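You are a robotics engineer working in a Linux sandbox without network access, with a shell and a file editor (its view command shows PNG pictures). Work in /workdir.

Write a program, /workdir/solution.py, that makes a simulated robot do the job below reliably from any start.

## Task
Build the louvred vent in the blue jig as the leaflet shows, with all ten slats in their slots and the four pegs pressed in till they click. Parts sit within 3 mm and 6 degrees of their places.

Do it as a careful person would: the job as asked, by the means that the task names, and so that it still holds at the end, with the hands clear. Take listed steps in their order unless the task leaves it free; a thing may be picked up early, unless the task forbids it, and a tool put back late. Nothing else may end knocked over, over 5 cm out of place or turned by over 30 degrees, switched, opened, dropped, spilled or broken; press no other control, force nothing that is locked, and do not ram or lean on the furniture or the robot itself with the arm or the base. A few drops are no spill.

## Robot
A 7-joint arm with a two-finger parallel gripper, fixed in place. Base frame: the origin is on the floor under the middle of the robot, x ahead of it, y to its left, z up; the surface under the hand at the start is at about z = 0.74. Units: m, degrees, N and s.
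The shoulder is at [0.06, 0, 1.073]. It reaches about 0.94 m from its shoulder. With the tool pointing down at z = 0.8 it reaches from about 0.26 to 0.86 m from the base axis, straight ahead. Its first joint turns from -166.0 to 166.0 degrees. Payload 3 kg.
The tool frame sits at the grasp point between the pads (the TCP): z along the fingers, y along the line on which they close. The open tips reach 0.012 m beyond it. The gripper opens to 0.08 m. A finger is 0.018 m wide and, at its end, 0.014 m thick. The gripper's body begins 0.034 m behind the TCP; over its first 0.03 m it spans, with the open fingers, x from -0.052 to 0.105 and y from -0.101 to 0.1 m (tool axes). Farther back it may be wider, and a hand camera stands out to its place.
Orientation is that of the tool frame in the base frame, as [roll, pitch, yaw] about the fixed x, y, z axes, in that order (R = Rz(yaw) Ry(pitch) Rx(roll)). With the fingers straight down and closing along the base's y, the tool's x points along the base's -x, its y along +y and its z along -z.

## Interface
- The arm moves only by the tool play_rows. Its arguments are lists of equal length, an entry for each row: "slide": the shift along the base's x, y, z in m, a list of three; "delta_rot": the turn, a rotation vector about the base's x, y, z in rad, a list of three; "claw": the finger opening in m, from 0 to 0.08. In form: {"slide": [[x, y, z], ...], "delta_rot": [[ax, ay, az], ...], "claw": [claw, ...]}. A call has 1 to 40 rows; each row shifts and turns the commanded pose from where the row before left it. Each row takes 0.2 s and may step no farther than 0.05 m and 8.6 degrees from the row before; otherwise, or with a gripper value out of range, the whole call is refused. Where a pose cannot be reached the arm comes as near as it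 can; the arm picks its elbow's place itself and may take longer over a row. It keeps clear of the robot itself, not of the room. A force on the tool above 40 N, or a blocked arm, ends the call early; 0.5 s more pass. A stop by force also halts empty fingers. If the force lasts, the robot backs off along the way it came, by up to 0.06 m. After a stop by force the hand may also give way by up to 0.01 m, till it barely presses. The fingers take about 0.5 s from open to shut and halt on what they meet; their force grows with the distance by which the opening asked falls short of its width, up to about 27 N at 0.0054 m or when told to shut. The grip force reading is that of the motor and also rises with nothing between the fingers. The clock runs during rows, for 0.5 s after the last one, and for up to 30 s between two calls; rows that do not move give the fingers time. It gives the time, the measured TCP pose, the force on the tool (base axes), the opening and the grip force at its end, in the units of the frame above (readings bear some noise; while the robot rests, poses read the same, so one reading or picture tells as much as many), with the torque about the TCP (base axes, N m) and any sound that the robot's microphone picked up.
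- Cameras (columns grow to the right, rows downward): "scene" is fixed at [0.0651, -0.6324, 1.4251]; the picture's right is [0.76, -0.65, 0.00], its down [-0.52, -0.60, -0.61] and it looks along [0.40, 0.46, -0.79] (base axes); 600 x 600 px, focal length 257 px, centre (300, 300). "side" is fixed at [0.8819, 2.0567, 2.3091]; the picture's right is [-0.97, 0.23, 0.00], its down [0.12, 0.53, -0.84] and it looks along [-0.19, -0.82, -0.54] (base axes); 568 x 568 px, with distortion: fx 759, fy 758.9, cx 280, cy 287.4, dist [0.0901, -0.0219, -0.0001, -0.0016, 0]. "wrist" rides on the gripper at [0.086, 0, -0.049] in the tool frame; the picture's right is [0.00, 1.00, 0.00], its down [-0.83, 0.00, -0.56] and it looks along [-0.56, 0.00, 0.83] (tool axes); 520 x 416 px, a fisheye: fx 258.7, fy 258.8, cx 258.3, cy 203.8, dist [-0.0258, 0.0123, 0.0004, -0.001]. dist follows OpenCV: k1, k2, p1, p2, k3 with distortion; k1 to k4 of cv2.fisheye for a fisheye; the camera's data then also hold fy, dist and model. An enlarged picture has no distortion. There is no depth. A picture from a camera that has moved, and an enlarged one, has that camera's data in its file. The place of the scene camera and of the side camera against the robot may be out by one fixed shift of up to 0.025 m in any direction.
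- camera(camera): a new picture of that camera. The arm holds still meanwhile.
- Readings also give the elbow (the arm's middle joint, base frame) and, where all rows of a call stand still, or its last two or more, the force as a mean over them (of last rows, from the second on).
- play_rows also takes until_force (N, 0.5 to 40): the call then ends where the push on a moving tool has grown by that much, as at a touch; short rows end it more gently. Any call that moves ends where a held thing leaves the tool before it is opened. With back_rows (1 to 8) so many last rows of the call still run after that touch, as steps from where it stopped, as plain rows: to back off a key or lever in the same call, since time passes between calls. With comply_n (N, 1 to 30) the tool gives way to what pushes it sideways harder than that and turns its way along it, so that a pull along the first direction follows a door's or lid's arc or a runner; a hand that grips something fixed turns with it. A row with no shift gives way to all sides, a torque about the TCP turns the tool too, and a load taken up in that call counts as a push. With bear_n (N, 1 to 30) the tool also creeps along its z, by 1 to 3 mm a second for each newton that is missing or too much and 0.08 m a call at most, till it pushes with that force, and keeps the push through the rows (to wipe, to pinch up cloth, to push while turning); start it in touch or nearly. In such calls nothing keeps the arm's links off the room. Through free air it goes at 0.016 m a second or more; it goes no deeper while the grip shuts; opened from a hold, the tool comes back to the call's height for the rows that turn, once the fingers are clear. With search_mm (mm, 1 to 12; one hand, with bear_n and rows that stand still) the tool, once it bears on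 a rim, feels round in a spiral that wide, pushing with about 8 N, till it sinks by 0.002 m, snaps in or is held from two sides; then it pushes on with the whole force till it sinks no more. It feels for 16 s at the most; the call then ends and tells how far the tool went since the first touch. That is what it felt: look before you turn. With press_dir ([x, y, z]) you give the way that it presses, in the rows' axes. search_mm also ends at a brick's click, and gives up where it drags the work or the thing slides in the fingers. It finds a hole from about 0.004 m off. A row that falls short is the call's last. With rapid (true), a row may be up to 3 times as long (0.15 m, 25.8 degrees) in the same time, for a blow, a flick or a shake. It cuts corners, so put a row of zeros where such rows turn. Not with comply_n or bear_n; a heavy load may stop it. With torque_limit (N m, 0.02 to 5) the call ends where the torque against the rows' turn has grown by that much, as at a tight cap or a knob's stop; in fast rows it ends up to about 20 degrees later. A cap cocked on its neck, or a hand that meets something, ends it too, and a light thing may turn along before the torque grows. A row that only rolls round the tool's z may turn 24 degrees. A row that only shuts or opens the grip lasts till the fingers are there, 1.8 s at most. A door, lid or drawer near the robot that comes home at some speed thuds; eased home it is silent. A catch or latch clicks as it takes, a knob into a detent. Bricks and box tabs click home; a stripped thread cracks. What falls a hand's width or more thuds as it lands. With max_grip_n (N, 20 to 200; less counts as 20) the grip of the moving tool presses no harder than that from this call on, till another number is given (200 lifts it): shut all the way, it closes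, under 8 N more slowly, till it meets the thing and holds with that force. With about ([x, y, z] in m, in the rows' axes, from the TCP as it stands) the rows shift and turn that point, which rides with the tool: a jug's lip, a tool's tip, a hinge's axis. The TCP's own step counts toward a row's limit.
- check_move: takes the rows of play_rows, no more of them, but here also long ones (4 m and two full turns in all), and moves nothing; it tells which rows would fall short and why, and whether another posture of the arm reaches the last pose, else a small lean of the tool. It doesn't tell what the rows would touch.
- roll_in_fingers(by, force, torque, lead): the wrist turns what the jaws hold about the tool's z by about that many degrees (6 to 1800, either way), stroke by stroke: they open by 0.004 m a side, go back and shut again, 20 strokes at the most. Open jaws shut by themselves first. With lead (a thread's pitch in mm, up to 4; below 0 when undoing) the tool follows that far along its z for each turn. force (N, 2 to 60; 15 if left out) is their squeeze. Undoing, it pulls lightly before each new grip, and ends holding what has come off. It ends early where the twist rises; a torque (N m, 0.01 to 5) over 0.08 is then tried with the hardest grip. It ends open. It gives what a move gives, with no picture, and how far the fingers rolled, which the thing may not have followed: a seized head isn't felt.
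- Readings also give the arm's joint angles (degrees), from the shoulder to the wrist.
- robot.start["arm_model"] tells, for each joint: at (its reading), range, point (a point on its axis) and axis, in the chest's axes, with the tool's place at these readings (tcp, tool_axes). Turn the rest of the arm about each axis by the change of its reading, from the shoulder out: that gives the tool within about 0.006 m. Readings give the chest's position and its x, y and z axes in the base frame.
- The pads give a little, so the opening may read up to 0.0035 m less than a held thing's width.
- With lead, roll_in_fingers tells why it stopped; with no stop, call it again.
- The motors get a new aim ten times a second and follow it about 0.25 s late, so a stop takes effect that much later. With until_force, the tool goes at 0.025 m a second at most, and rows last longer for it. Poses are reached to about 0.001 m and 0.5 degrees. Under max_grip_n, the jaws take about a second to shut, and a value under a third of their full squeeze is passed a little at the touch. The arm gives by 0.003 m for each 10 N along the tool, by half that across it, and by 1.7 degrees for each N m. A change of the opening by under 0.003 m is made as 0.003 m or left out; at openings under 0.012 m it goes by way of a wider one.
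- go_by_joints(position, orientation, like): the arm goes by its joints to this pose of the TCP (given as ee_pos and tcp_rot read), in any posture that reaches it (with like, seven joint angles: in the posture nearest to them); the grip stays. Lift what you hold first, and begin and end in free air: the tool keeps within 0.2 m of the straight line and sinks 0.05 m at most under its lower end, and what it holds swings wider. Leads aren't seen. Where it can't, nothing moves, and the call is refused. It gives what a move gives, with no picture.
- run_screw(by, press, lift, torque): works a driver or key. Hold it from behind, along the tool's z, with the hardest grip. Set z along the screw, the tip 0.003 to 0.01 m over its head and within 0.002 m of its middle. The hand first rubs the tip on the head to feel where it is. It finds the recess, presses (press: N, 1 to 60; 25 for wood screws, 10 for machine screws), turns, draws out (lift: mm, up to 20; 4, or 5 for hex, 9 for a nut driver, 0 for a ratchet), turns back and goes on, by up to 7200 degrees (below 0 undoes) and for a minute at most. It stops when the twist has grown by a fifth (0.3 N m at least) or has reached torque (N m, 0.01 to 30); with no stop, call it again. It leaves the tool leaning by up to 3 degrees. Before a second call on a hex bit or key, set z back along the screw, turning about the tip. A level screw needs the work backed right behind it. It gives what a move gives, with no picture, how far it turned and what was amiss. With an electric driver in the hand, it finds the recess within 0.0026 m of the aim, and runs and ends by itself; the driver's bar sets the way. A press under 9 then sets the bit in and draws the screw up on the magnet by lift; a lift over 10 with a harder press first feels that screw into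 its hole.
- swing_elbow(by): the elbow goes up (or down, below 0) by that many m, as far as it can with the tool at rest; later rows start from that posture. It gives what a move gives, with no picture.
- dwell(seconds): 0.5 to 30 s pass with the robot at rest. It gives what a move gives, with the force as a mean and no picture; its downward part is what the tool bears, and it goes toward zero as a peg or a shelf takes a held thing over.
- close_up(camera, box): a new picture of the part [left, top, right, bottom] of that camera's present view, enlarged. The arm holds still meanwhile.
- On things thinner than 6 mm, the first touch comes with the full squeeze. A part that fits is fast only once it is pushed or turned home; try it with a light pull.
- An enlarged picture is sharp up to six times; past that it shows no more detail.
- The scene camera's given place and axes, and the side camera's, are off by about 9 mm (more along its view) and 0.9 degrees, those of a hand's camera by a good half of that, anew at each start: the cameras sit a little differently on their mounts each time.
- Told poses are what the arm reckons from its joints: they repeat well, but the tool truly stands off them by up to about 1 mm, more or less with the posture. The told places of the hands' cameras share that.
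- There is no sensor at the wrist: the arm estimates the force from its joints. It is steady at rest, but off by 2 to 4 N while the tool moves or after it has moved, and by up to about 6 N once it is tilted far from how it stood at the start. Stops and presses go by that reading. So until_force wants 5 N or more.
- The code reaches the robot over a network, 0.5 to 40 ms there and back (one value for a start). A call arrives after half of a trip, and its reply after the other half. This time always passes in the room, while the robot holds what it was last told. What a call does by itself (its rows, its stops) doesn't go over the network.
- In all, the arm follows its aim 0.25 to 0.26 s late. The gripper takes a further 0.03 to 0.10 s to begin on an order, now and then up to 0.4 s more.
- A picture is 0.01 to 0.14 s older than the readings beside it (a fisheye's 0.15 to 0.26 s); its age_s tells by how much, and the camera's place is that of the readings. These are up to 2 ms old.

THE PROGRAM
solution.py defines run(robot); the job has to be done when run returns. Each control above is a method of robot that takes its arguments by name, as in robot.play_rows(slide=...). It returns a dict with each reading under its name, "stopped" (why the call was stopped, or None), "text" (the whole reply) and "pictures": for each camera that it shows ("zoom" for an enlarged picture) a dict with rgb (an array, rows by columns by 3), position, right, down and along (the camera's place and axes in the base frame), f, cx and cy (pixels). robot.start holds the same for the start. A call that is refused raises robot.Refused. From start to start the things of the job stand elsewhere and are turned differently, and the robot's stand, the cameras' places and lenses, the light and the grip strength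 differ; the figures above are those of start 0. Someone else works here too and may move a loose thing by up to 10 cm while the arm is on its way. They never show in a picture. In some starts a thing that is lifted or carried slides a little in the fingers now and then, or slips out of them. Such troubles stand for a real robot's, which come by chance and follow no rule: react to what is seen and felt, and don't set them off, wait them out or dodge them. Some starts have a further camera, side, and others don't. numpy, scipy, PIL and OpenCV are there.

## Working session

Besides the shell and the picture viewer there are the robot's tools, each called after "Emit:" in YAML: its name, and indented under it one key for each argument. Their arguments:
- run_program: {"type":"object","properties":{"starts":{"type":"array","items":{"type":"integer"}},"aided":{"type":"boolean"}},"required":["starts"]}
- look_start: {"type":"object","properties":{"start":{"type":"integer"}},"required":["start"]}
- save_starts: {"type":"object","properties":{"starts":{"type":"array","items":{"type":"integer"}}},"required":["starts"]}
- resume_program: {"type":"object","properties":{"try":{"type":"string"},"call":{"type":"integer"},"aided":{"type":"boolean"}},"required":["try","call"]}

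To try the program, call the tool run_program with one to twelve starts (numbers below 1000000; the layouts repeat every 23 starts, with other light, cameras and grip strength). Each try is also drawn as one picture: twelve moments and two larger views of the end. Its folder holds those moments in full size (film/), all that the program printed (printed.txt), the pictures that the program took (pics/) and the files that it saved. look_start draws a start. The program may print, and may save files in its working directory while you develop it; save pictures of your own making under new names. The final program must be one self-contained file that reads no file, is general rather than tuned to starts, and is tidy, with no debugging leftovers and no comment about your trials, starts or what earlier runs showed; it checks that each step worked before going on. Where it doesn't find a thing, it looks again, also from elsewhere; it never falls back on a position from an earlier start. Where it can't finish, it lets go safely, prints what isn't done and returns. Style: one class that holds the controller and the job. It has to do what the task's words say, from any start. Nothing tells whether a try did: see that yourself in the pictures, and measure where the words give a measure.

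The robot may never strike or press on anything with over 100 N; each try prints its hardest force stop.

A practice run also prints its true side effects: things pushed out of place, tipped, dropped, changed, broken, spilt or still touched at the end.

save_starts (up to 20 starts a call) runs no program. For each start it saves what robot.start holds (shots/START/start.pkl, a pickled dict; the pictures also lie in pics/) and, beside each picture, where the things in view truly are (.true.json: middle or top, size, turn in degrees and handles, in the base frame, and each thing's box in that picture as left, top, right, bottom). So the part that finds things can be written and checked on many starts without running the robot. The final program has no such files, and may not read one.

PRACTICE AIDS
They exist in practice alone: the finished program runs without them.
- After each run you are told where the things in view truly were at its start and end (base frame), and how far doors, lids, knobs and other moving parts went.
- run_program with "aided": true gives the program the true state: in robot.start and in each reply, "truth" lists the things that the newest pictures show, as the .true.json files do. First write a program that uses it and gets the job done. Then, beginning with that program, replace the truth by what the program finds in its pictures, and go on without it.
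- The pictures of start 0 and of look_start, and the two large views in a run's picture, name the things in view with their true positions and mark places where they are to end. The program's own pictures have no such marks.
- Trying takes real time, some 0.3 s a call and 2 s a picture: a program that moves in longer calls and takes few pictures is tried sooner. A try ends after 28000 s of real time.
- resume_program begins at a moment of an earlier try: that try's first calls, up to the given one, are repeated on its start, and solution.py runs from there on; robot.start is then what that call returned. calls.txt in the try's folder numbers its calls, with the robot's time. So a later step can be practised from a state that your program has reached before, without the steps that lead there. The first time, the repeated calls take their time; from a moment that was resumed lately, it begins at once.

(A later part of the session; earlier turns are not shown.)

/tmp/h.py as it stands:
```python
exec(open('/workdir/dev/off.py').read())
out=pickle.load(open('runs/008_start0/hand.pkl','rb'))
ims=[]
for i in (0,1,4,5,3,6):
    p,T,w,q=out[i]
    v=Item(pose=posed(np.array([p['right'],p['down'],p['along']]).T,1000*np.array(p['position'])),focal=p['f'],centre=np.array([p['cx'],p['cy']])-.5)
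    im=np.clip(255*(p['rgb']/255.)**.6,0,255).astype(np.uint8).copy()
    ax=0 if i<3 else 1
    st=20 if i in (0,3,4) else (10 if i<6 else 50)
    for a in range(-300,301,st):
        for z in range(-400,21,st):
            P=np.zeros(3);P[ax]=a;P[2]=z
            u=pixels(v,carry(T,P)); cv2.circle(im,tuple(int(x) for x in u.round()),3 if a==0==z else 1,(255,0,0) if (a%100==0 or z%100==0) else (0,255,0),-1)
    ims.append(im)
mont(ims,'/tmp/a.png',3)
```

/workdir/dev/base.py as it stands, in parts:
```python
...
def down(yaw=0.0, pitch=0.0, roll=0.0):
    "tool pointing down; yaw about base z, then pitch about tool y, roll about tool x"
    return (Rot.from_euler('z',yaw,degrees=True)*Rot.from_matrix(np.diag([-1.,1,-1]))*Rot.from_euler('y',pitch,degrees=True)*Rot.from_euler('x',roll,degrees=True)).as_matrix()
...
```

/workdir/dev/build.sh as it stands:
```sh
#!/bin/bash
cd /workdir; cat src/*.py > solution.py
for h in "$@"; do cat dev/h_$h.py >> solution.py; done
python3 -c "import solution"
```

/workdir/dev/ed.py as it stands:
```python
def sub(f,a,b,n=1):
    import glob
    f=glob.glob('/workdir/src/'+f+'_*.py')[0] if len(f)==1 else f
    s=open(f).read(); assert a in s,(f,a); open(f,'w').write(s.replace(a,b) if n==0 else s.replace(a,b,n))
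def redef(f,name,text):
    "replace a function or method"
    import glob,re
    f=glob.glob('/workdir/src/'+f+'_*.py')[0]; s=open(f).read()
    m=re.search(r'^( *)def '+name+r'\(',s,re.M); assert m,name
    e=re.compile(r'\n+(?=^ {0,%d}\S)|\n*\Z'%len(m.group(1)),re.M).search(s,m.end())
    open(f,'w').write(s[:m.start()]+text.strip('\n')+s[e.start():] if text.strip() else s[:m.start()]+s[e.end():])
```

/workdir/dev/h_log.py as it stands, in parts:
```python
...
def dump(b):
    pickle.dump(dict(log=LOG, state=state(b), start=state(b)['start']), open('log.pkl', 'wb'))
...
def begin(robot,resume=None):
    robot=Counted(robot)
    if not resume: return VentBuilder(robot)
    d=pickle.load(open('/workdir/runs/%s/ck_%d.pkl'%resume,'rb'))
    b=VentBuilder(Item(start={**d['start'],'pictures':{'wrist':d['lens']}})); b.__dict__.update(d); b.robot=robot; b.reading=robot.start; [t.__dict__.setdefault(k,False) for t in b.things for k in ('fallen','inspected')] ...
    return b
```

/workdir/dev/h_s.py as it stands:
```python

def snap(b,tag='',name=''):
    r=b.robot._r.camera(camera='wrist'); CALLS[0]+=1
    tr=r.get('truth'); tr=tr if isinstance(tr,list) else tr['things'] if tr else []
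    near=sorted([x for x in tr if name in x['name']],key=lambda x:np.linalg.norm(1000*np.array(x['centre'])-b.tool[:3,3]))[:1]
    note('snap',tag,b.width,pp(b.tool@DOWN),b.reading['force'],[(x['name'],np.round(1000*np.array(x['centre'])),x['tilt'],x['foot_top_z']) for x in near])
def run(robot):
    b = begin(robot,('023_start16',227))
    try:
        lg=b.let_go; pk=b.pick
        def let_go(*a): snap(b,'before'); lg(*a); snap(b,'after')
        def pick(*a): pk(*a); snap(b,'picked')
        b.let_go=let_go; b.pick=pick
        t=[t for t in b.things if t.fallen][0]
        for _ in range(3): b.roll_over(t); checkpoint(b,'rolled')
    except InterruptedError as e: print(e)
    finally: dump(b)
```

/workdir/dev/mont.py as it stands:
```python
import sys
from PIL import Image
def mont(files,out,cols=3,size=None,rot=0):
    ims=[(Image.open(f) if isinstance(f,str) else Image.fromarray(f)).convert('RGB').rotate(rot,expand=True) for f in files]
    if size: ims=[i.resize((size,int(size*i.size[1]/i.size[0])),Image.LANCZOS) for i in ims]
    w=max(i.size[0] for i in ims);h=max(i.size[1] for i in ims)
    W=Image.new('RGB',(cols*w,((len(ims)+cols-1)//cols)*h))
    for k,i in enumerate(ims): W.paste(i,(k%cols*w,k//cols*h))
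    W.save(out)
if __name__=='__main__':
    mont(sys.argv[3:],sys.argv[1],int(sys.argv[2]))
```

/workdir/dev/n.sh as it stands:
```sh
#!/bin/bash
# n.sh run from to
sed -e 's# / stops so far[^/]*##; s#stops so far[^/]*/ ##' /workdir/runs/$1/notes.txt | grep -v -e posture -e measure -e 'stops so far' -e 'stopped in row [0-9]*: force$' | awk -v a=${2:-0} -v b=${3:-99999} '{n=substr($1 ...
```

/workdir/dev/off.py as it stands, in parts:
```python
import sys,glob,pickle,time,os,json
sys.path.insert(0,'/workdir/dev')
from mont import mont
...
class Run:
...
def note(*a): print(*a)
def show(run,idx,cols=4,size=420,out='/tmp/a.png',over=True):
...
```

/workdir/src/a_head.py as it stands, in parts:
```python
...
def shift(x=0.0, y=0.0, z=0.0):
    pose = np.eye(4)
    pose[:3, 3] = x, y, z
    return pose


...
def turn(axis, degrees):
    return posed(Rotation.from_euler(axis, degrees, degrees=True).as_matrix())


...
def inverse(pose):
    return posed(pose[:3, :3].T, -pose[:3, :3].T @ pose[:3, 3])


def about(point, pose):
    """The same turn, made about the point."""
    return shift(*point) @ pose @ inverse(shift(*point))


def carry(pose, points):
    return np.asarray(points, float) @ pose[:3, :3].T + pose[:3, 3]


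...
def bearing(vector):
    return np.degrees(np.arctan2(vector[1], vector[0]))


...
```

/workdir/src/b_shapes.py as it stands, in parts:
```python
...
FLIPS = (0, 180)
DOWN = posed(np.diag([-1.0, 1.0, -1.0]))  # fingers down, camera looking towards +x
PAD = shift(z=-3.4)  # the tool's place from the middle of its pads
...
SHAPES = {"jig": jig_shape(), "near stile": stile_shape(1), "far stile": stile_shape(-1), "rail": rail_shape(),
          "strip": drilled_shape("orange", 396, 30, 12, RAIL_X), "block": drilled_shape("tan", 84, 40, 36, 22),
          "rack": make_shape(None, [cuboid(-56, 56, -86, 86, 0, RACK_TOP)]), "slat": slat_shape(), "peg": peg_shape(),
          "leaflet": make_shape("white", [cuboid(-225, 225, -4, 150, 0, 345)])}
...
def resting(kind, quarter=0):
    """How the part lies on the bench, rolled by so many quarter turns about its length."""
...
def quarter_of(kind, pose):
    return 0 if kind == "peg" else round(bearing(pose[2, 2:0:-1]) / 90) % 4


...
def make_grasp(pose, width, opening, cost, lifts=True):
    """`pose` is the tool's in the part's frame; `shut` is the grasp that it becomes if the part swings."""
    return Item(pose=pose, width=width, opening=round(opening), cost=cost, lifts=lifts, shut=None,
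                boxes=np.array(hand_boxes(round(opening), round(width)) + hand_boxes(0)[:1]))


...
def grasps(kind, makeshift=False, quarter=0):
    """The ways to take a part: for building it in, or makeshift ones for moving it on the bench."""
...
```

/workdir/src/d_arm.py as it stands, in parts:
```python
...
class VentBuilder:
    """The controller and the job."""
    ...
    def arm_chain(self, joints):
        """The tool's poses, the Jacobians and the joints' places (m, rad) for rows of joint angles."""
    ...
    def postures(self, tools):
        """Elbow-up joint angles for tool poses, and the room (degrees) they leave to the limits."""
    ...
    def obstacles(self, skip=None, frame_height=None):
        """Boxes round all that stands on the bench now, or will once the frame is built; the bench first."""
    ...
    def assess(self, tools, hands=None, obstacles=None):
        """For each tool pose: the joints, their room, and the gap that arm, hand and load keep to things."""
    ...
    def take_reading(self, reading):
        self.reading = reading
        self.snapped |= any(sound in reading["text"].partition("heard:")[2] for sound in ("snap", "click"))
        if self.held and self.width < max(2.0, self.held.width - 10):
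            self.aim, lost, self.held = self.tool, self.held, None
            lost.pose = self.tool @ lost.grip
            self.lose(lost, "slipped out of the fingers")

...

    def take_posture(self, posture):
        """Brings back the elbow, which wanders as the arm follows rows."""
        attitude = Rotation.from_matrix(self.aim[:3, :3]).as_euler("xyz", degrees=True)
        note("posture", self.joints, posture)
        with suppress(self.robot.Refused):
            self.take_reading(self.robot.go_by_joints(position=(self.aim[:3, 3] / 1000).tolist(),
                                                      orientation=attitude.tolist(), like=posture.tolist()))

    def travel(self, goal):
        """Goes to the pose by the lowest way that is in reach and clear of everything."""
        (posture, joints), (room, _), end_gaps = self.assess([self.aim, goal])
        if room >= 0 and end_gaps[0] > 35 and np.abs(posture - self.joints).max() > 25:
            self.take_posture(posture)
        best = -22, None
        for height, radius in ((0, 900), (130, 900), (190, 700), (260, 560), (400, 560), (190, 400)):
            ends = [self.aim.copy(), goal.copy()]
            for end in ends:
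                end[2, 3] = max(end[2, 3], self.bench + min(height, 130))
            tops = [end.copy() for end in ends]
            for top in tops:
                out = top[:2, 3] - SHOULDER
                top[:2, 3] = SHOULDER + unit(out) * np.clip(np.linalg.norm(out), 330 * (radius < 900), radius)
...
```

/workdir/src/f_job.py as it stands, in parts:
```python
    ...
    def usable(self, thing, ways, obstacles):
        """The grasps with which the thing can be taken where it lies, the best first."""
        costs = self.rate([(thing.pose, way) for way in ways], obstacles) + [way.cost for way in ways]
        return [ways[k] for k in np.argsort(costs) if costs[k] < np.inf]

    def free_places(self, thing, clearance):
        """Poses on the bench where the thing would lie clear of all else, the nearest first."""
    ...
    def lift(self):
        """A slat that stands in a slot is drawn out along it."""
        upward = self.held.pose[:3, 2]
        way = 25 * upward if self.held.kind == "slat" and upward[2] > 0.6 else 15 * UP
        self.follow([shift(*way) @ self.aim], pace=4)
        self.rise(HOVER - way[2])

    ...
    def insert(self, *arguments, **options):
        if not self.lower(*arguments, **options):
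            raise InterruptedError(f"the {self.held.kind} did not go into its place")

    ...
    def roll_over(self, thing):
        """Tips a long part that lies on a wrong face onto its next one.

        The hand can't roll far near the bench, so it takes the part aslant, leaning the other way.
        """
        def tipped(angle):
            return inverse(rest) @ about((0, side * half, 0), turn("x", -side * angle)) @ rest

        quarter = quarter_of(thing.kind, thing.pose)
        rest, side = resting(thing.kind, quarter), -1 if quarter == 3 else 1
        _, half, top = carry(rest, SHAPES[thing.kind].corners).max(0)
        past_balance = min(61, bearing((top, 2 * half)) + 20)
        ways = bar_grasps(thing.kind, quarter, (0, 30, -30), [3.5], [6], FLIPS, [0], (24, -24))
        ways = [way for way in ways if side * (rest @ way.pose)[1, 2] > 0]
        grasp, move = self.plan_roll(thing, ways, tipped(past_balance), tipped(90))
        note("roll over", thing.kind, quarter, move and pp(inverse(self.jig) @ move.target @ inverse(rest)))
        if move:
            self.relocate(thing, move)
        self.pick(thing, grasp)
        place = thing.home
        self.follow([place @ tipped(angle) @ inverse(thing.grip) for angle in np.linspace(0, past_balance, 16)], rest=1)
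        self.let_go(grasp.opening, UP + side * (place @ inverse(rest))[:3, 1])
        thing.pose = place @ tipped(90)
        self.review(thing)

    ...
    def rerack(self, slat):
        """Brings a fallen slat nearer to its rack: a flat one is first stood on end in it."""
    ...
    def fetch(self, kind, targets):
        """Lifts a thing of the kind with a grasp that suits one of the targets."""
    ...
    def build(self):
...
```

View /tmp/a.png

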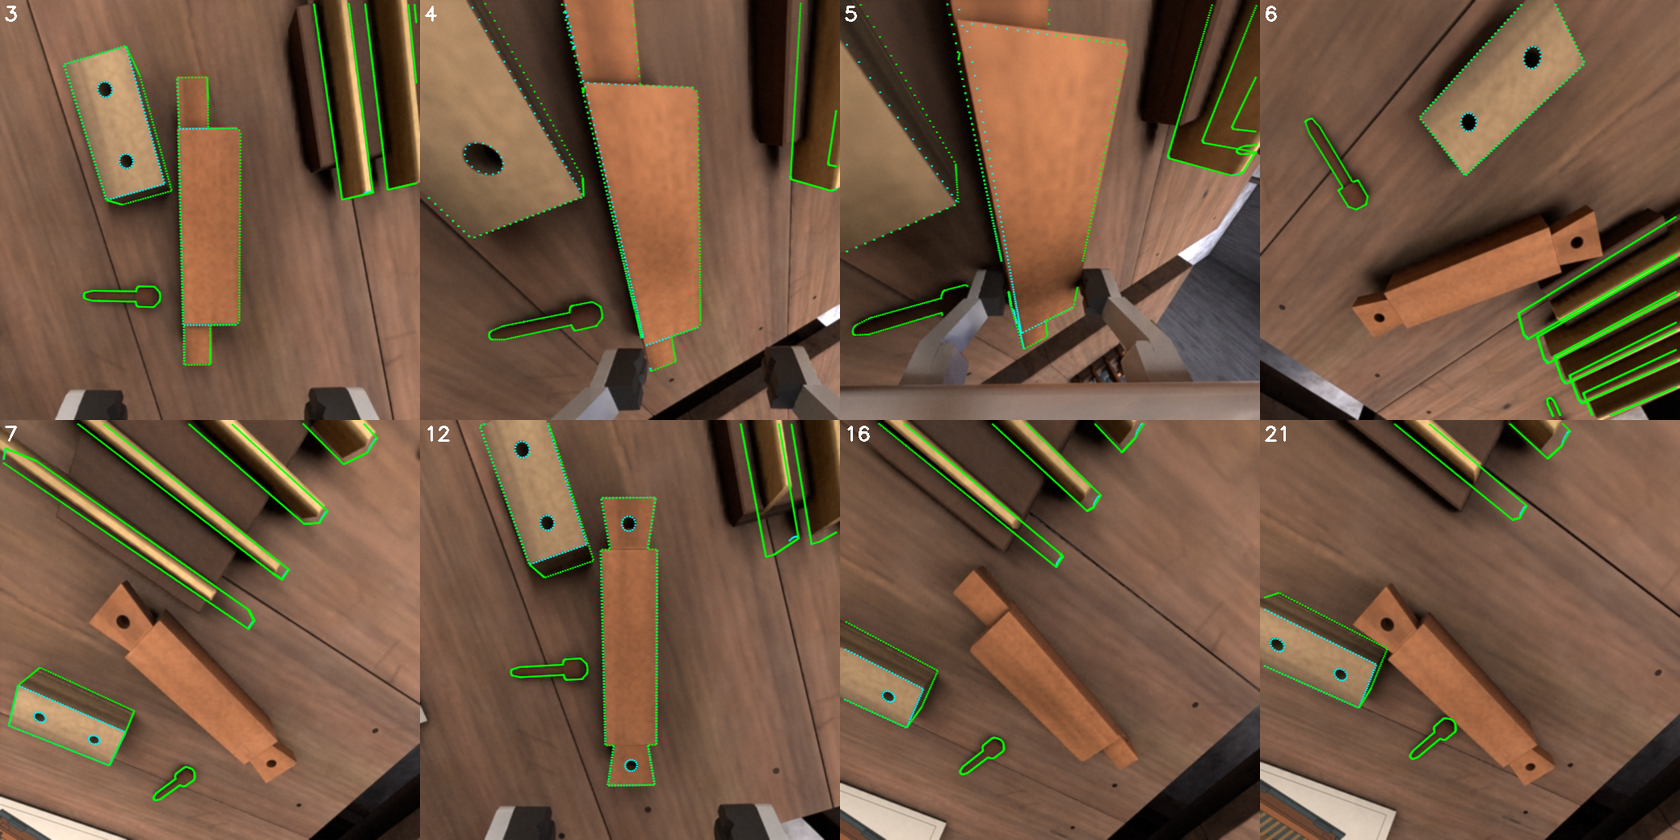

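```bash
cd /workdir; cat > /tmp/e1.py <<'EOF'
import sys; sys.path.insert(0,'/workdir/dev')
from ed import *
redef('d','take_posture','''
    def take_posture(self):
        """Brings back the elbow, which wanders as the arm follows rows, if the hand can swing freely."""
        for height in (0, 60, 130):
            goal = shift(z=height) @ self.aim
            (posture,), (room,) = self.postures([goal])
            if np.abs(posture - self.joints).max() < 25:
                return
            attitudes, places, *_ = self.arm_chain(np.linspace(self.joints, posture, 12))
            if room >= 0 and self.assess([*map(posed, attitudes, 1000 * places)])[2].min() > 35:
                note("posture", height, self.joints, posture)
                attitude = Rotation.from_matrix(goal[:3, :3]).as_euler("xyz", degrees=True)
                with suppress(self.robot.Refused):
                    self.take_reading(self.robot.go_by_joints(position=(goal[:3, 3] / 1000).tolist(),
                                                              orientation=attitude.tolist(), like=posture.tolist()))
                    self.aim = self.tool if self.reading["stopped"] else goal
                return
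''')
sub('d','''        (posture, joints), (room, _), end_gaps = self.assess([self.aim, goal])
        if room >= 0 and end_gaps[0] > 35 and np.abs(posture - self.joints).max() > 25:
            self.take_posture(posture)
''','''        self.take_posture()
        (_, joints), _, end_gaps = self.assess([self.aim, goal])
''')
sub('f','''            return inverse(rest) @ about((0, side * half, 0), turn("x", -side * angle)) @ rest
''','''            return inverse(rest) @ shift(z=angle % 90 / 13) @ about((0, side * half, 0), turn("x", -side * angle)) @ rest
''')
sub('f','past_balance = min(61, bearing((top, 2 * half)) + 20)','past_balance = min(66, bearing((top, 2 * half)) + 25)')
EOF
python3 /tmp/e1.py; cat > /tmp/t2.py <<'EOF'
exec(open('/workdir/dev/off.py').read())
r=Run('028_start16'); b=r.b; b.things=r.log[3]['things']
A,P,*_=b.arm_chain(np.linspace((102.8,40.5,-62.7,146,-24.6,-4.8,1.3),(40.71,18.39,-5.41,136.9,-91.78,25.77,46.03),9))
print(1000*P, b.assess([*map(posed,A,1000*P)])[2])
EOF
python3 /tmp/t2.py
```

```text
[[482.43 280.24 830.63]
 [464.67 270.79 797.83]
 [448.6  265.65 776.36]
 [436.95 264.31 765.2 ]
 [431.66 265.89 763.15]
 [433.79 269.32 769.17]
 [443.58 273.59 782.46]
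 [460.57 277.76 802.63]
 [483.61 281.09 829.57]] [40.   25.87  5.92 -4.22 -5.88 -0.2  12.08 30.68 40.  ]
```

```bash
cd /workdir && cat > dev/h_c.py <<'EOF'

# deliberate drops, to practise the recovery
RESUME=None
LIMIT=3
CHANCE={'slat':0.5,'strip':0.5,'peg':0.2,'rail':0.0,'near stile':0.0,'far stile':0.0}
SEED=1
def run(robot):
    b = begin(robot,RESUME)
    rng=np.random.default_rng(SEED+int(abs(robot.start['ee_pos'][1])*1e4))
    left=[None]; inner=b.robot; fetch=b.fetch; lift=b.lift; armed=[0]; fails=[0]
    class R:
        start=inner.start; Refused=inner.Refused
        def __getattr__(s,n): return getattr(inner,n)
        def play_rows(s,**k):
            n=len(k['claw'])
            if not b.held: left[0]=None
            if left[0] is not None:
                if left[0]<n:
                    k['claw']=k['claw'][:left[0]]+[b.held.width/1000+.008]*(n-left[0]); note('DROP',b.held.kind,left[0],n); left[0]=None
                    inner.play_rows(**k)
                    return inner.play_rows(slide=[[0,0,0]]*8,delta_rot=[[0,0,0]]*8,claw=[k['claw'][-1]]*4+[0]*4)
                left[0]-=n
            return inner.play_rows(**k)
    b.robot=R()
    def fetch2(kind,t):
        armed[0]=fails[0]==0 and rng.random()<CHANCE[kind]; return fetch(kind,t)
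    def lift2():
        if armed[0]: left[0]=int(rng.integers(4,30)); armed[0]=0
        lift()
    b.fetch=fetch2; b.lift=lift2
    _ck=checkpoint
    def ck(b,tag):
        _ck(b,tag); fails[0]=fails[0]+1 if tag=='setback' else 0
        if fails[0]>=LIMIT: raise RuntimeError('dev limit')
    globals()['checkpoint']=ck
    try: b.build()
    finally: dump(b)
EOF
bash dev/build.sh log c; rm -f notes.txt
```

```text
(no output)
```

Emit:
run_program:
  starts: [0,1,2,17]
  aided: true

```text
start 0: the program ran to its end; ended at 873 s after 503 calls; force stops 0; side effects: none; picture: runs/029_start0/film.png
truly, at the start (base frame, m): near louvre stile middle [0.467, 0.048, 0.76], turned 177.0 degrees; dovetailed rail middle [0.508, 0.239, 0.76], turned 1.0 degrees; cover strip middle [0.297, -0.226, 0.746], turned -92.0 degrees; louvre slat middle [0.293, 0.237, 0.77], turned 148.0 degrees; louvre slat middle [0.323, 0.223, 0.77], turned 148.0 degrees; louvre slat middle [0.353, 0.209, 0.77], turned 148.0 degrees; louvre slat middle [0.383, 0.195, 0.77], turned 148.0 degrees; louvre slat middle [0.413, 0.181, 0.77], turned 148.0 degrees; far louvre stile middle [0.55, -0.461, 0.76], turned -2.0 degrees; dovetailed rail middle [0.486, -0.599, 0.76], turned -5.0 degrees; cover strip middle [0.614, -0.212, 0.746], turned 87.0 degrees; louvre slat middle [0.287, -0.632, 0.77], turned 0.0 degrees; louvre slat middle [0.32, -0.631, 0.77], turned 0.0 degrees; louvre slat middle [0.352, -0.629, 0.77], turned 0.0 degrees; louvre slat middle [0.385, -0.628, 0.77], turned 0.0 degrees; louvre slat middle [0.418, -0.626, 0.77], turned 0.0 degrees
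truly, at the end (base frame, m): near louvre stile middle [0.365, -0.21, 0.769], turned -90.0 degrees; dovetailed rail middle [0.445, -0.042, 0.769], turned 90.0 degrees; cover strip middle [0.297, -0.226, 0.746], turned -92.0 degrees; louvre slat middle [0.293, 0.237, 0.77], turned 114.0 degrees; louvre slat middle [0.323, 0.223, 0.77], turned 114.0 degrees; louvre slat middle [0.353, 0.209, 0.77], turned 114.0 degrees; louvre slat middle [0.383, 0.195, 0.77], turned 114.0 degrees; louvre slat middle [0.412, 0.18, 0.826], turned -116.0 degrees; far louvre stile middle [0.525, -0.21, 0.769], turned -90.0 degrees; dovetailed rail middle [0.446, -0.378, 0.769], turned 90.0 degrees; cover strip middle [0.614, -0.212, 0.746], turned 87.0 degrees; louvre slat middle [0.287, -0.632, 0.77], turned 0.0 degrees; louvre slat middle [0.32, -0.631, 0.77], turned 0.0 degrees; louvre slat middle [0.352, -0.629, 0.77], turned 0.0 degrees; louvre slat middle [0.385, -0.628, 0.77], turned 0.0 degrees; louvre slat middle [0.418, -0.626, 0.77], turned 0.0 degrees
Setback: the slat slipped out of the fingers.
Setback: the slat did not go into its place.
Setback: the fallen slat can't be taken.
Stopped, because dev limit. Not done: slat 1, slat 2, slat 3, slat 4, slat 5, slat 6, slat 7, slat 8, slat 9, slat 10, near cover strip, far cover strip, peg 1, peg 2, peg 3, peg 4.

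start 1: the program ran to its end; ended at 761 s after 418 calls; force stops 0; side effects: none; picture: runs/029_start1/film.png
truly, at the start (base frame, m): near louvre stile middle [0.277, 0.577, 0.76], turned -135.0 degrees; dovetailed rail middle [0.282, 0.837, 0.76], turned 42.0 degrees; cover strip middle [0.345, 0.259, 0.746], turned -44.0 degrees; louvre slat middle [0.021, 0.558, 0.77], turned -94.0 degrees; louvre slat middle [0.042, 0.583, 0.77], turned -94.0 degrees; louvre slat middle [0.064, 0.608, 0.77], turned -93.0 degrees; louvre slat middle [0.085, 0.633, 0.77], turned -94.0 degrees; louvre slat middle [0.107, 0.658, 0.77], turned -94.0 degrees; far louvre stile middle [0.797, 0.362, 0.76], turned -42.0 degrees; dovetailed rail middle [0.812, 0.124, 0.76], turned 44.0 degrees; cover strip middle [0.634, 0.437, 0.746], turned 134.0 degrees; louvre slat middle [0.624, -0.026, 0.77], turned -135.0 degrees; louvre slat middle [0.646, -0.001, 0.77], turned -135.0 degrees; louvre slat middle [0.667, 0.024, 0.77], turned -135.0 degrees; louvre slat middle [0.689, 0.049, 0.77], turned -135.0 degrees; louvre slat middle [0.711, 0.074, 0.77], turned -135.0 degrees
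truly, at the end (base frame, m): near louvre stile middle [0.406, 0.322, 0.769], turned -45.0 degrees; dovetailed rail middle [0.345, 0.498, 0.769], turned 135.0 degrees; cover strip middle [0.345, 0.259, 0.746], turned -44.0 degrees; louvre slat middle [0.021, 0.558, 0.77], turned 49.0 degrees; louvre slat middle [0.042, 0.583, 0.77], turned 49.0 degrees; louvre slat middle [0.267, 0.563, 0.748], turned -174.0 degrees; louvre slat middle [0.394, 0.448, 0.77], turned 135.0 degrees; louvre slat middle [0.374, 0.468, 0.769], turned 135.0 degrees; far louvre stile middle [0.52, 0.435, 0.769], turned -45.0 degrees; dovetailed rail middle [0.582, 0.26, 0.769], turned 135.0 degrees; cover strip middle [0.634, 0.437, 0.746], turned 134.0 degrees; louvre slat middle [0.624, -0.026, 0.77], turned -135.0 degrees; louvre slat middle [0.646, -0.001, 0.77], turned -135.0 degrees; louvre slat middle [0.667, 0.024, 0.77], turned -135.0 degrees; louvre slat middle [0.689, 0.049, 0.77], turned -135.0 degrees; louvre slat middle [0.711, 0.074, 0.77], turned -135.0 degrees
Setback: the slat slipped out of the fingers.
Setback: the slat slipped out of the fingers.
Setback: the fallen slat can't be taken.
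Setback: the fallen slat can't be taken.
Stopped, because dev limit. Not done: slat 3, slat 4, slat 5, slat 6, slat 7, slat 8, slat 9, slat 10, near cover strip, far cover strip, peg 1, peg 2, peg 3, peg 4.

start 2: the program ran to its end; ended at 977 s after 498 calls; force stops 0; side effects: none; picture: runs/029_start2/film.png
truly, at the start (base frame, m): near louvre stile middle [0.501, 0.186, 0.76], turned 0.0 degrees; dovetailed rail middle [0.651, 0.382, 0.76], turned -96.0 degrees; cover strip middle [0.34, -0.046, 0.746], turned -89.0 degrees; louvre slat middle [0.355, 0.322, 0.77], turned 180.0 degrees; louvre slat middle [0.387, 0.329, 0.77], turned 180.0 degrees; louvre slat middle [0.419, 0.337, 0.77], turned 180.0 degrees; louvre slat middle [0.451, 0.345, 0.77], turned 180.0 degrees; louvre slat middle [0.483, 0.353, 0.77], turned 180.0 degrees; far louvre stile middle [0.52, -0.382, 0.76], turned 0.0 degrees; dovetailed rail middle [0.638, -0.605, 0.76], turned -86.0 degrees; cover strip middle [0.74, -0.062, 0.746], turned 91.0 degrees; louvre slat middle [0.356, -0.509, 0.77], turned -145.0 degrees; louvre slat middle [0.389, -0.505, 0.77], turned -145.0 degrees; louvre slat middle [0.422, -0.501, 0.77], turned -145.0 degrees; louvre slat middle [0.454, -0.497, 0.77], turned -145.0 degrees; louvre slat middle [0.487, -0.492, 0.77], turned -145.0 degrees
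truly, at the end (base frame, m): near louvre stile middle [0.415, -0.109, 0.769], turned -90.0 degrees; dovetailed rail middle [0.495, 0.058, 0.769], turned 90.0 degrees; cover strip middle [0.34, -0.046, 0.746], turned -89.0 degrees; louvre slat middle [0.355, 0.322, 0.77], turned 132.0 degrees; louvre slat middle [0.472, 0.24, 0.774], turned 174.0 degrees; louvre slat middle [0.494, 0.017, 0.77], turned 90.0 degrees; louvre slat middle [0.451, 0.345, 0.77], turned 15.0 degrees; louvre slat middle [0.485, 0.353, 0.77], turned -166.0 degrees; far louvre stile middle [0.575, -0.109, 0.769], turned -90.0 degrees; dovetailed rail middle [0.496, -0.277, 0.769], turned 90.0 degrees; cover strip middle [0.74, -0.062, 0.746], turned 91.0 degrees; louvre slat middle [0.356, -0.509, 0.77], turned -145.0 degrees; louvre slat middle [0.389, -0.505, 0.77], turned -145.0 degrees; louvre slat middle [0.422, -0.501, 0.77], turned -145.0 degrees; louvre slat middle [0.454, -0.497, 0.77], turned -145.0 degrees; louvre slat middle [0.487, -0.492, 0.77], turned -145.0 degrees
Setback: the peg slipped out of the fingers.
Setback: the near stile slipped out of the fingers.
Setback: the slat slipped out of the fingers.
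Setback: the slat was not found again.
Setback: the slat was not found again.
Stopped, because dev limit. Not done: slat 2, slat 3, slat 4, slat 5, slat 6, slat 7, slat 8, slat 9, slat 10, near cover strip, far cover strip, peg 1, peg 2, peg 3, peg 4.

start 17: the program ran to its end; ended at 992 s after 558 calls; force stops 0; side effects: none; picture: runs/029_start17/film.png
truly, at the start (base frame, m): near louvre stile middle [0.447, 0.196, 0.76], turned 178.0 degrees; dovetailed rail middle [0.472, 0.41, 0.76], turned -1.0 degrees; cover strip middle [0.247, -0.086, 0.746], turned -89.0 degrees; louvre slat middle [0.284, 0.329, 0.77], turned 179.0 degrees; louvre slat middle [0.317, 0.329, 0.77], turned 180.0 degrees; louvre slat middle [0.35, 0.329, 0.77], turned -180.0 degrees; louvre slat middle [0.383, 0.328, 0.77], turned 179.0 degrees; louvre slat middle [0.416, 0.328, 0.77], turned 180.0 degrees; far louvre stile middle [0.502, -0.299, 0.76], turned 2.0 degrees; dovetailed rail middle [0.51, -0.506, 0.76], turned 1.0 degrees; cover strip middle [0.636, -0.04, 0.746], turned -82.0 degrees; louvre slat middle [0.265, -0.45, 0.77], turned 180.0 degrees; louvre slat middle [0.298, -0.452, 0.77], turned 180.0 degrees; louvre slat middle [0.331, -0.453, 0.77], turned 180.0 degrees; louvre slat middle [0.364, -0.455, 0.77], turned 180.0 degrees; louvre slat middle [0.397, -0.457, 0.77], turned 180.0 degrees
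truly, at the end (base frame, m): near louvre stile middle [0.365, -0.06, 0.769], turned -90.0 degrees; dovetailed rail middle [0.445, 0.108, 0.769], turned -90.0 degrees; cover strip middle [0.247, -0.166, 0.746], turned -99.0 degrees; louvre slat middle [0.285, 0.33, 0.77], turned 3.0 degrees; louvre slat middle [0.445, -0.017, 0.769], turned 90.0 degrees; louvre slat middle [0.445, 0.011, 0.769], turned 90.0 degrees; louvre slat middle [0.445, 0.067, 0.769], turned 90.0 degrees; louvre slat middle [0.444, 0.039, 0.769], turned 90.0 degrees; far louvre stile middle [0.525, -0.059, 0.769], turned -90.0 degrees; dovetailed rail middle [0.446, -0.228, 0.769], turned -90.0 degrees; cover strip middle [0.636, -0.04, 0.746], turned -82.0 degrees; louvre slat middle [0.265, -0.45, 0.77], turned -3.0 degrees; louvre slat middle [0.298, -0.452, 0.77], turned -3.0 degrees; louvre slat middle [0.39, -0.316, 0.743], turned 75.0 degrees; louvre slat middle [0.445, -0.073, 0.769], turned 90.0 degrees; louvre slat middle [0.445, -0.045, 0.769], turned 90.0 degrees
Setback: the peg slipped out of the fingers.
Setback: the slat slipped out of the fingers.
Setback: the slat slipped out of the fingers.
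Setback: the slat slipped out of the fingers.
Setback: the fallen slat can't be taken.
Setback: the fallen slat can't be taken.
Stopped, because dev limit. Not done: slat 7, slat 8, slat 9, slat 10, near cover strip, far cover strip, peg 1, peg 2, peg 3, peg 4.
```

```bash
cd /workdir; for s in 0 1 2 17; do echo == $s; grep -e DROP -e SETB -e inspect -e rerack -e 'aside slat' -e 'roll over' runs/029_start$s/notes.txt | cut -c1-150; done
```

```text
== 0
[279] DROP slat 11 19
[281] SETBACK the slat slipped out of the fingers
[310] inspect slat 76 (0.28 0.77 0.77 0.77 0.24 0.33 0.77) (-83.87 23.19 30.54 99.76 43.96 55.67) 1
[310] rerack 24 (-391.34 -32.41 77.7 -19.62 -88.44 -19.61)
[389] SETBACK the slat did not go into its place
[424] rerack 24 (-391.34 -32.41 77.7 -19.62 -88.44 -19.61)
[500] inspect slat 96 (0.79 0.71 0.65 0.31 0.22 0.4 0.75) (-390.48 -33.27 75.92 -20.6 -88.24 -20.78) 1
[500] rerack 0 None
[500] move aside slat (-390.48 -33.27 75.92 -20.6 -88.24 -20.78) None
[500] SETBACK the fallen slat can't be taken
== 1
[263] DROP slat 1 4
[265] SETBACK the slat slipped out of the fingers
[294] inspect slat 72 (0.81 0.72 0.45 0.45 0.31 0.44 0.43) (-450.86 -54.91 21.2 -0 0 4.53) 0
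[361] DROP slat 8 24
[363] SETBACK the slat slipped out of the fingers
[393] inspect slat 97 (0.38 0.68 0.69 0.66 0.41 0.69 0.68) (-269.33 -7.44 -3.62 -48.09 -124.98 88.52) 3
[393] rerack 24 None
[393] move aside slat (-269.33 -7.44 -3.62 25.78 82.86 116.98) None
[393] SETBACK the fallen slat can't be taken
[415] rerack 24 None
[415] move aside slat (-269.33 -7.44 -3.62 25.78 82.86 116.98) None
[415] SETBACK the fallen slat can't be taken
== 2
[116] SETBACK the peg slipped out of the fingers
[146] inspect peg 44 (0.93 0.93 0.31) (547.12 -46.65 -0.85 75.84 57.08 -84.23) 0
[230] SETBACK the near stile slipped out of the fingers
[262] inspect near stile 75 (0.78 0.79 0.6 0.4 0.38 0.59 0.68 0.41 0.46) (-294.18 5.62 -8.48 -0.03 -0 89.58) 0
[393] DROP slat 9 38
[395] SETBACK the slat slipped out of the fingers
[426] inspect slat 110 (0.15 0.94 0.94 0.66 0.31 0.63 0.63) (-349.61 -23.02 25.82 -33.48 -135.79 -96.84) 1
[432] inspect slat 113 (0.19 0.95 0.95 0.95 0.33 0.39 0.33) (-349.72 -22.8 25.39 -33.46 -135.8 -96.9) 1
[438] inspect slat 116 (0.03 0.03 0.11 0.1 0.19 0.1 0.09) (-95.75 11.61 45.51 56.2 -55.56 -77.32) 1
[445] inspect slat 119 (0.27 0.95 0.95 0.63 0.33 0.53 0.95) (-349.57 -22.78 25.74 -33.47 -135.95 -96.3) 1
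[445] SETBACK the slat was not found again
[476] inspect slat 132 (0.14 0.96 0.96 0.68 0.36 0.43 0.31) (-349.63 -22.79 25.46 -33.49 -135.73 -96.94) 1
[482] inspect slat 135 (0.02 0.03 0.09 0.1 0.1 0.11 0.2) (-99.36 15.17 60.32 99.54 -99.3 -43.6) 1
[489] inspect slat 138 (0.14 0.97 0.33 0.35 0.38 0.33 0.26) (-349.62 -22.81 25.47 -33.48 -135.77 -97.01) 1
[495] inspect slat 141 (0.23 0.95 0.95 0.62 0.43 0.4 0.95) (-349.61 -22.75 25.65 -33.52 -135.82 -96.58) 1
[495] SETBACK the slat was not found again
== 17
[69] SETBACK the peg slipped out of the fingers
[102] inspect peg 37 (0.94 0.94 0.46) (-468.54 88.12 -0.46 -114.44 10.08 126.89) 0
[258] DROP slat 2 30
[260] SETBACK the slat slipped out of the fingers
[291] inspect slat 81 (0.58 0.66 0.45 0.43 0.51 0.52 0.52) (-394.15 -26.9 20.55 -5.78 0.12 -0.6) 0
[408] DROP slat 1 4
[410] SETBACK the slat slipped out of the fingers
[440] inspect slat 116 (0.51 0.68 0.5 0.3 0.27 0.56 0.5) (397.76 -48.18 19.01 0.37 -2.24 176.97) 0
[499] DROP slat 14 34
[501] SETBACK the slat slipped out of the fingers
[532] inspect slat 141 (0.55 0.88 0.88 0.65 0.37 0.69 0.7) (256.26 -55.39 -6.04 79.73 61.34 56.1) 1
[532] rerack 24 None
[532] move aside slat (256.26 -55.39 -5.72 75.66 58.17 58.14) None
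[532] SETBACK the fallen slat can't be taken
[555] rerack 24 None
[555] move aside slat (256.26 -55.39 -5.72 75.66 58.17 58.14) None
[555] SETBACK the fallen slat can't be taken
```

```bash
cd /workdir; cat > /tmp/t2.py <<'EOF'
exec(open('/workdir/dev/off.py').read())
ims=[]
for s,idx in ((0,[77,81,97]),(1,[98]),(2,[111]),(17,[142])):
    ims+=show('029_start%d'%s,idx,out=None)
mont(ims,'/tmp/a.png',3,520)
EOF
python3 /tmp/t2.py; bash dev/n.sh 029_start0 310 500 | grep -e down -e grip -e hand | cut -c1-100
```

```text
[322]   grip 34.8 (-0.21 0.22 -0.36 0.17 0.08 -0) [-0.9, -0.1, -0.3]
[328]   in hand 81 (-0.4 -0 0) 0.54 0.54
[330]   down (-0 -0) 9.57 (9.54 9.54) [-1.5, 0.9, -0.2] [-0.07, -0.13, 0.32]
[334]   down (0.47 1) 10.67 (10.64 10.64) [-1.4, 1.5, -0.3] [0.08, -0.07, 0.21]
[340]   down (-0.47 -1) 10.57 (10.66 10.66) [-1.5, 0.5, 2.0] [-0.02, -0.16, 0.15]
[346]   down (0.93 1.99) 10.87 (10.84 10.84) [-2.7, 0.3, -0.4] [0.09, -0.16, -0.01]
[349]   down (-0.93 -1.99) 10.77 (10.72 10.72) [-1.5, 0.3, 1.9] [0.02, -0.31, 0.1]
[353]   down (1.4 2.99) 10.67 (10.65 10.65) [-1.6, -1.0, 1.5] [0.06, -0.26, 0.18]
[356]   down (-1.4 -2.99) 10.47 (10.56 10.56) [-1.9, -0.4, 1.2] [-0.01, -0.26, 0.01]
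[360]   down (1.86 3.99) 10.47 (10.45 10.45) [-1.5, 1.4, 0.4] [-0.07, -0.19, 0.04]
[364]   down (-1.86 -3.99) 10.67 (10.64 10.64) [-0.8, -0.8, 1.6] [0.14, -0.02, 0.04]
[370]   down (2.33 4.98) 10.47 (10.51 10.51) [-2.8, 0.0, 0.9] [-0.09, -0.28, 0.01]
[376]   down (-2.33 -4.98) 10.47 (10.51 10.51) [-1.8, -0.9, 1.3] [0.08, -0.31, 0.09]
[382]   down (2.79 5.98) 10.37 (10.3 10.3) [-2.6, 0.4, 1.2] [0.09, -0.23, 0.05]
[388]   down (-2.79 -5.98) 10.37 (10.39 10.39) [-2.0, -0.7, 0.8] [0.07, -0.26, 0.16]
[394]   in hand 82 (-2 -0.8 0) 0.81 0.61
[399]   down (0 0) -0.33 (-0.27 -0.27) [-3.3, 1.3, 3.1] [-0.01, -0.27, -0.03]
[435]   grip 34.8 (-0.66 -0.05 -0.39 -0.05 0.21 -0.02) [-1.2, 1.0, -1.2]
[441]   in hand 95 (-0.4 -0 0) 0.53 0.53
[446]   down (-0 -0) 11.45 (11.49 11.49) [-3.0, -1.2, 1.9] [0.12, -0.26, -0.05]
[452]   down (0.47 1) 10.15 (10.1 10.1) [-2.3, 1.1, 1.8] [-0.03, -0.22, 0.16]
[455]   down (-0.47 -1) 10.95 (10.92 10.92) [-2.2, -0.6, 0.3] [0.07, -0.27, 0.03]
[461]   down (0.93 1.99) 8.95 (8.97 8.97) [-0.5, 0.0, 1.9] [-0.02, -0.09, 0.26]
[465]   down (-0.93 -1.99) 10.15 (10.17 10.17) [-1.6, 0.3, -0.1] [0.0, -0.15, -0.02]
[471]   down (1.4 2.99) 8.25 (8.22 8.22) [-1.9, 0.2, 1.8] [0.07, -0.34, 0.08]
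[474]   down (-1.4 -2.99) 10.25 (10.22 10.22) [-2.5, -0.9, 1.8] [-0.02, -0.28, -0.01]
[480]   down (1.86 3.99) 8.25 (8.22 8.22) [-4.0, 0.2, 2.6] [0.1, -0.48, 0.11]
[486]   down (-1.86 -3.99) 10.05 (10.14 10.14) [-2.8, 0.5, 1.2] [0.08, -0.27, 0.05]
[489]   down (2.33 4.98) -1.75 (-1.78 -1.78) [-1.3, 0.8, 2.6] [0.0, -0.31, 0.29]
```

View /tmp/a.png

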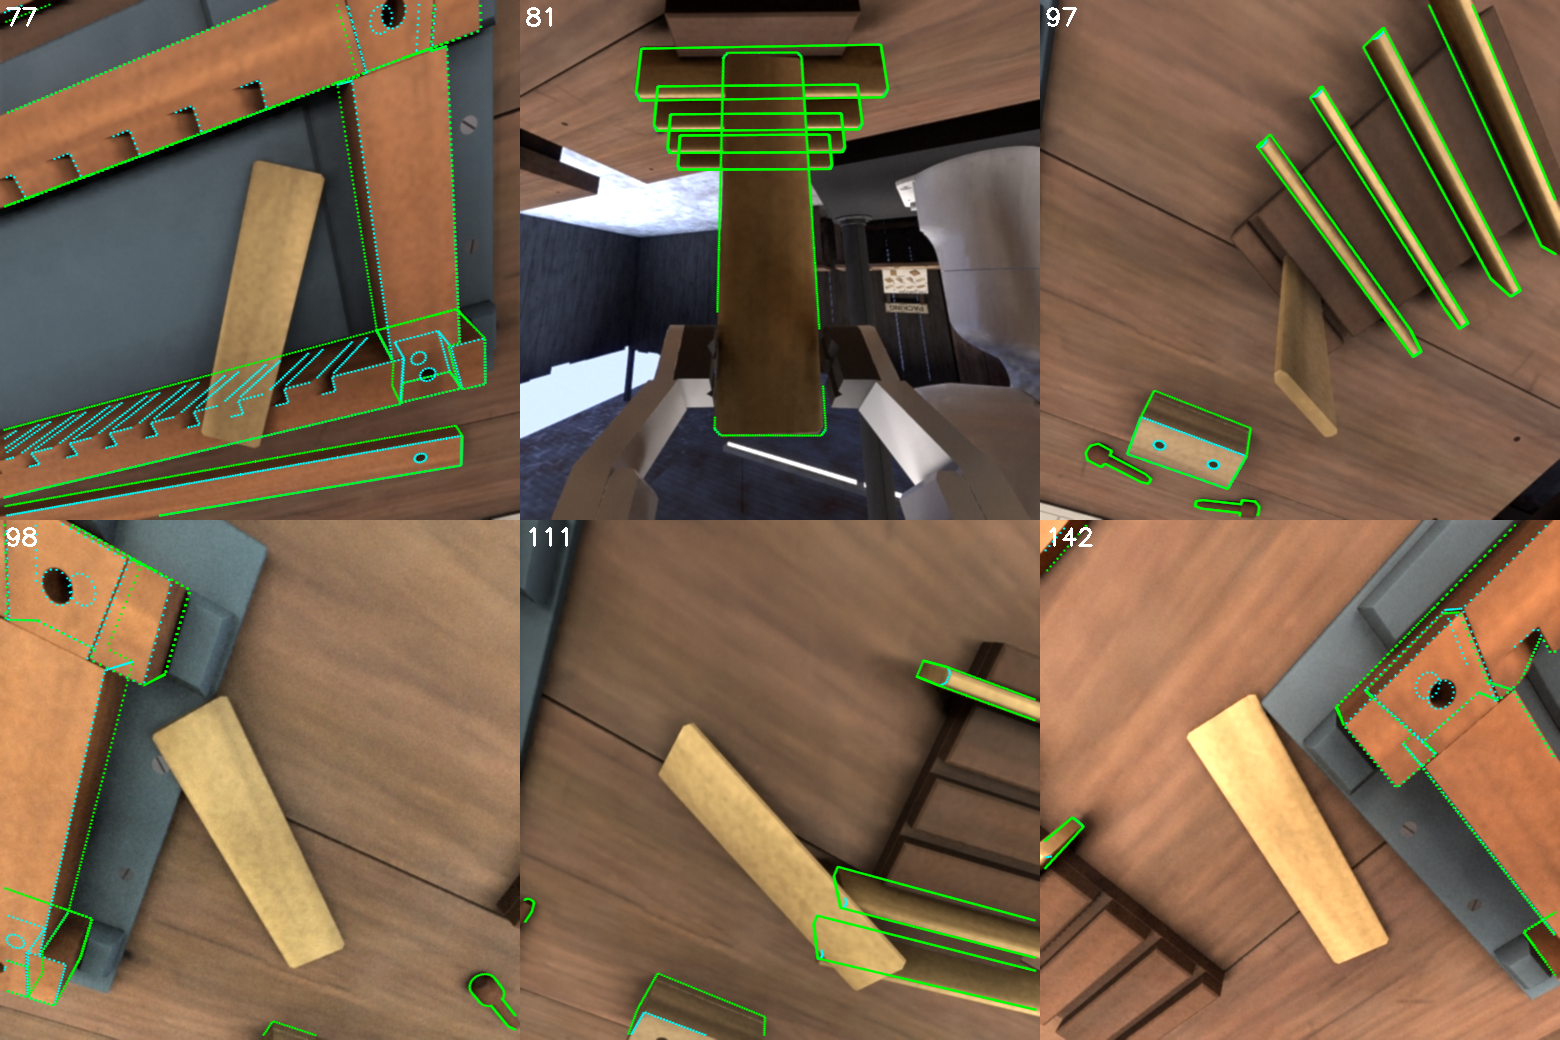

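```bash
cd /workdir && cat >> dev/off.py <<'EOF'
def load(run,call):
    d=pickle.load(open(f'/workdir/runs/{run}/ck_{call}.pkl','rb'))
    b=VentBuilder(Item(start={**d['start'],'pictures':{'wrist':d['lens']}})); b.__dict__.update(d); return b
EOF
cat > /tmp/e1.py <<'EOF'
import sys; sys.path.insert(0,'/workdir/dev')
from ed import *
redef('b','end_grasps','''
def end_grasps(quarter):
    """Grasps at the ends of a flat or upright slat, with which it can be stood on end or laid down."""
    _, half, top = carry(resting("slat", quarter), SHAPES["slat"].corners).max(0)
    tips, ways = 1.3 if quarter else top - 18, []
    for roll, flip, lean, spare in product(FLIPS, FLIPS, (0, 15, 30, 45), (14, 7)):
        height = tips + 8.6 * np.cos(np.radians(lean)) + 9 * np.sin(np.radians(lean))
        pose = inverse(resting("slat", quarter)) @ turn("z", flip) @ shift(55, 0, height) @ DOWN @ turn("y", lean) @ PAD
        ways.append(make_grasp(turn("x", roll) @ pose, 2 * half, 2 * half + spare, -lean / 10 - spare / 4))
    return ways
''')
EOF
python3 /tmp/e1.py; cat > /tmp/t2.py <<'EOF'
exec(open('/workdir/dev/off.py').read())
for run,c in (('029_start17',533),('029_start1',394),('029_start0',501)):
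    b=load(run,c); s=[t for t in b.things if t.fallen][0]
    print(run,'usable',len(b.usable(s,grasps('slat',True,quarter_of('slat',s.pose)),b.obstacles(s))),len(grasps('slat',True,1)),'places',len(b.free_places(s,5)))
    def stop(*a): raise InterruptedError('ok')
    b.pick=stop
    try: b.rerack(s)
    except InterruptedError as e: print(e)
EOF
python3 /tmp/t2.py
```

```text
029_start17 usable 0 360 places 314
rerack 32 None
move aside slat [256.26 -55.39  -5.72  75.66  58.17  58.14] None
the fallen slat can't be taken
029_start1 usable 0 360 places 464
rerack 16 None
move aside slat [-269.33   -7.44   -3.62   25.78   82.86  116.98] None
the fallen slat can't be taken
029_start0 usable 112 360 places 252
rerack 32 [-391.34  -32.41   21.2     0.      0.    154.99]
ok
```

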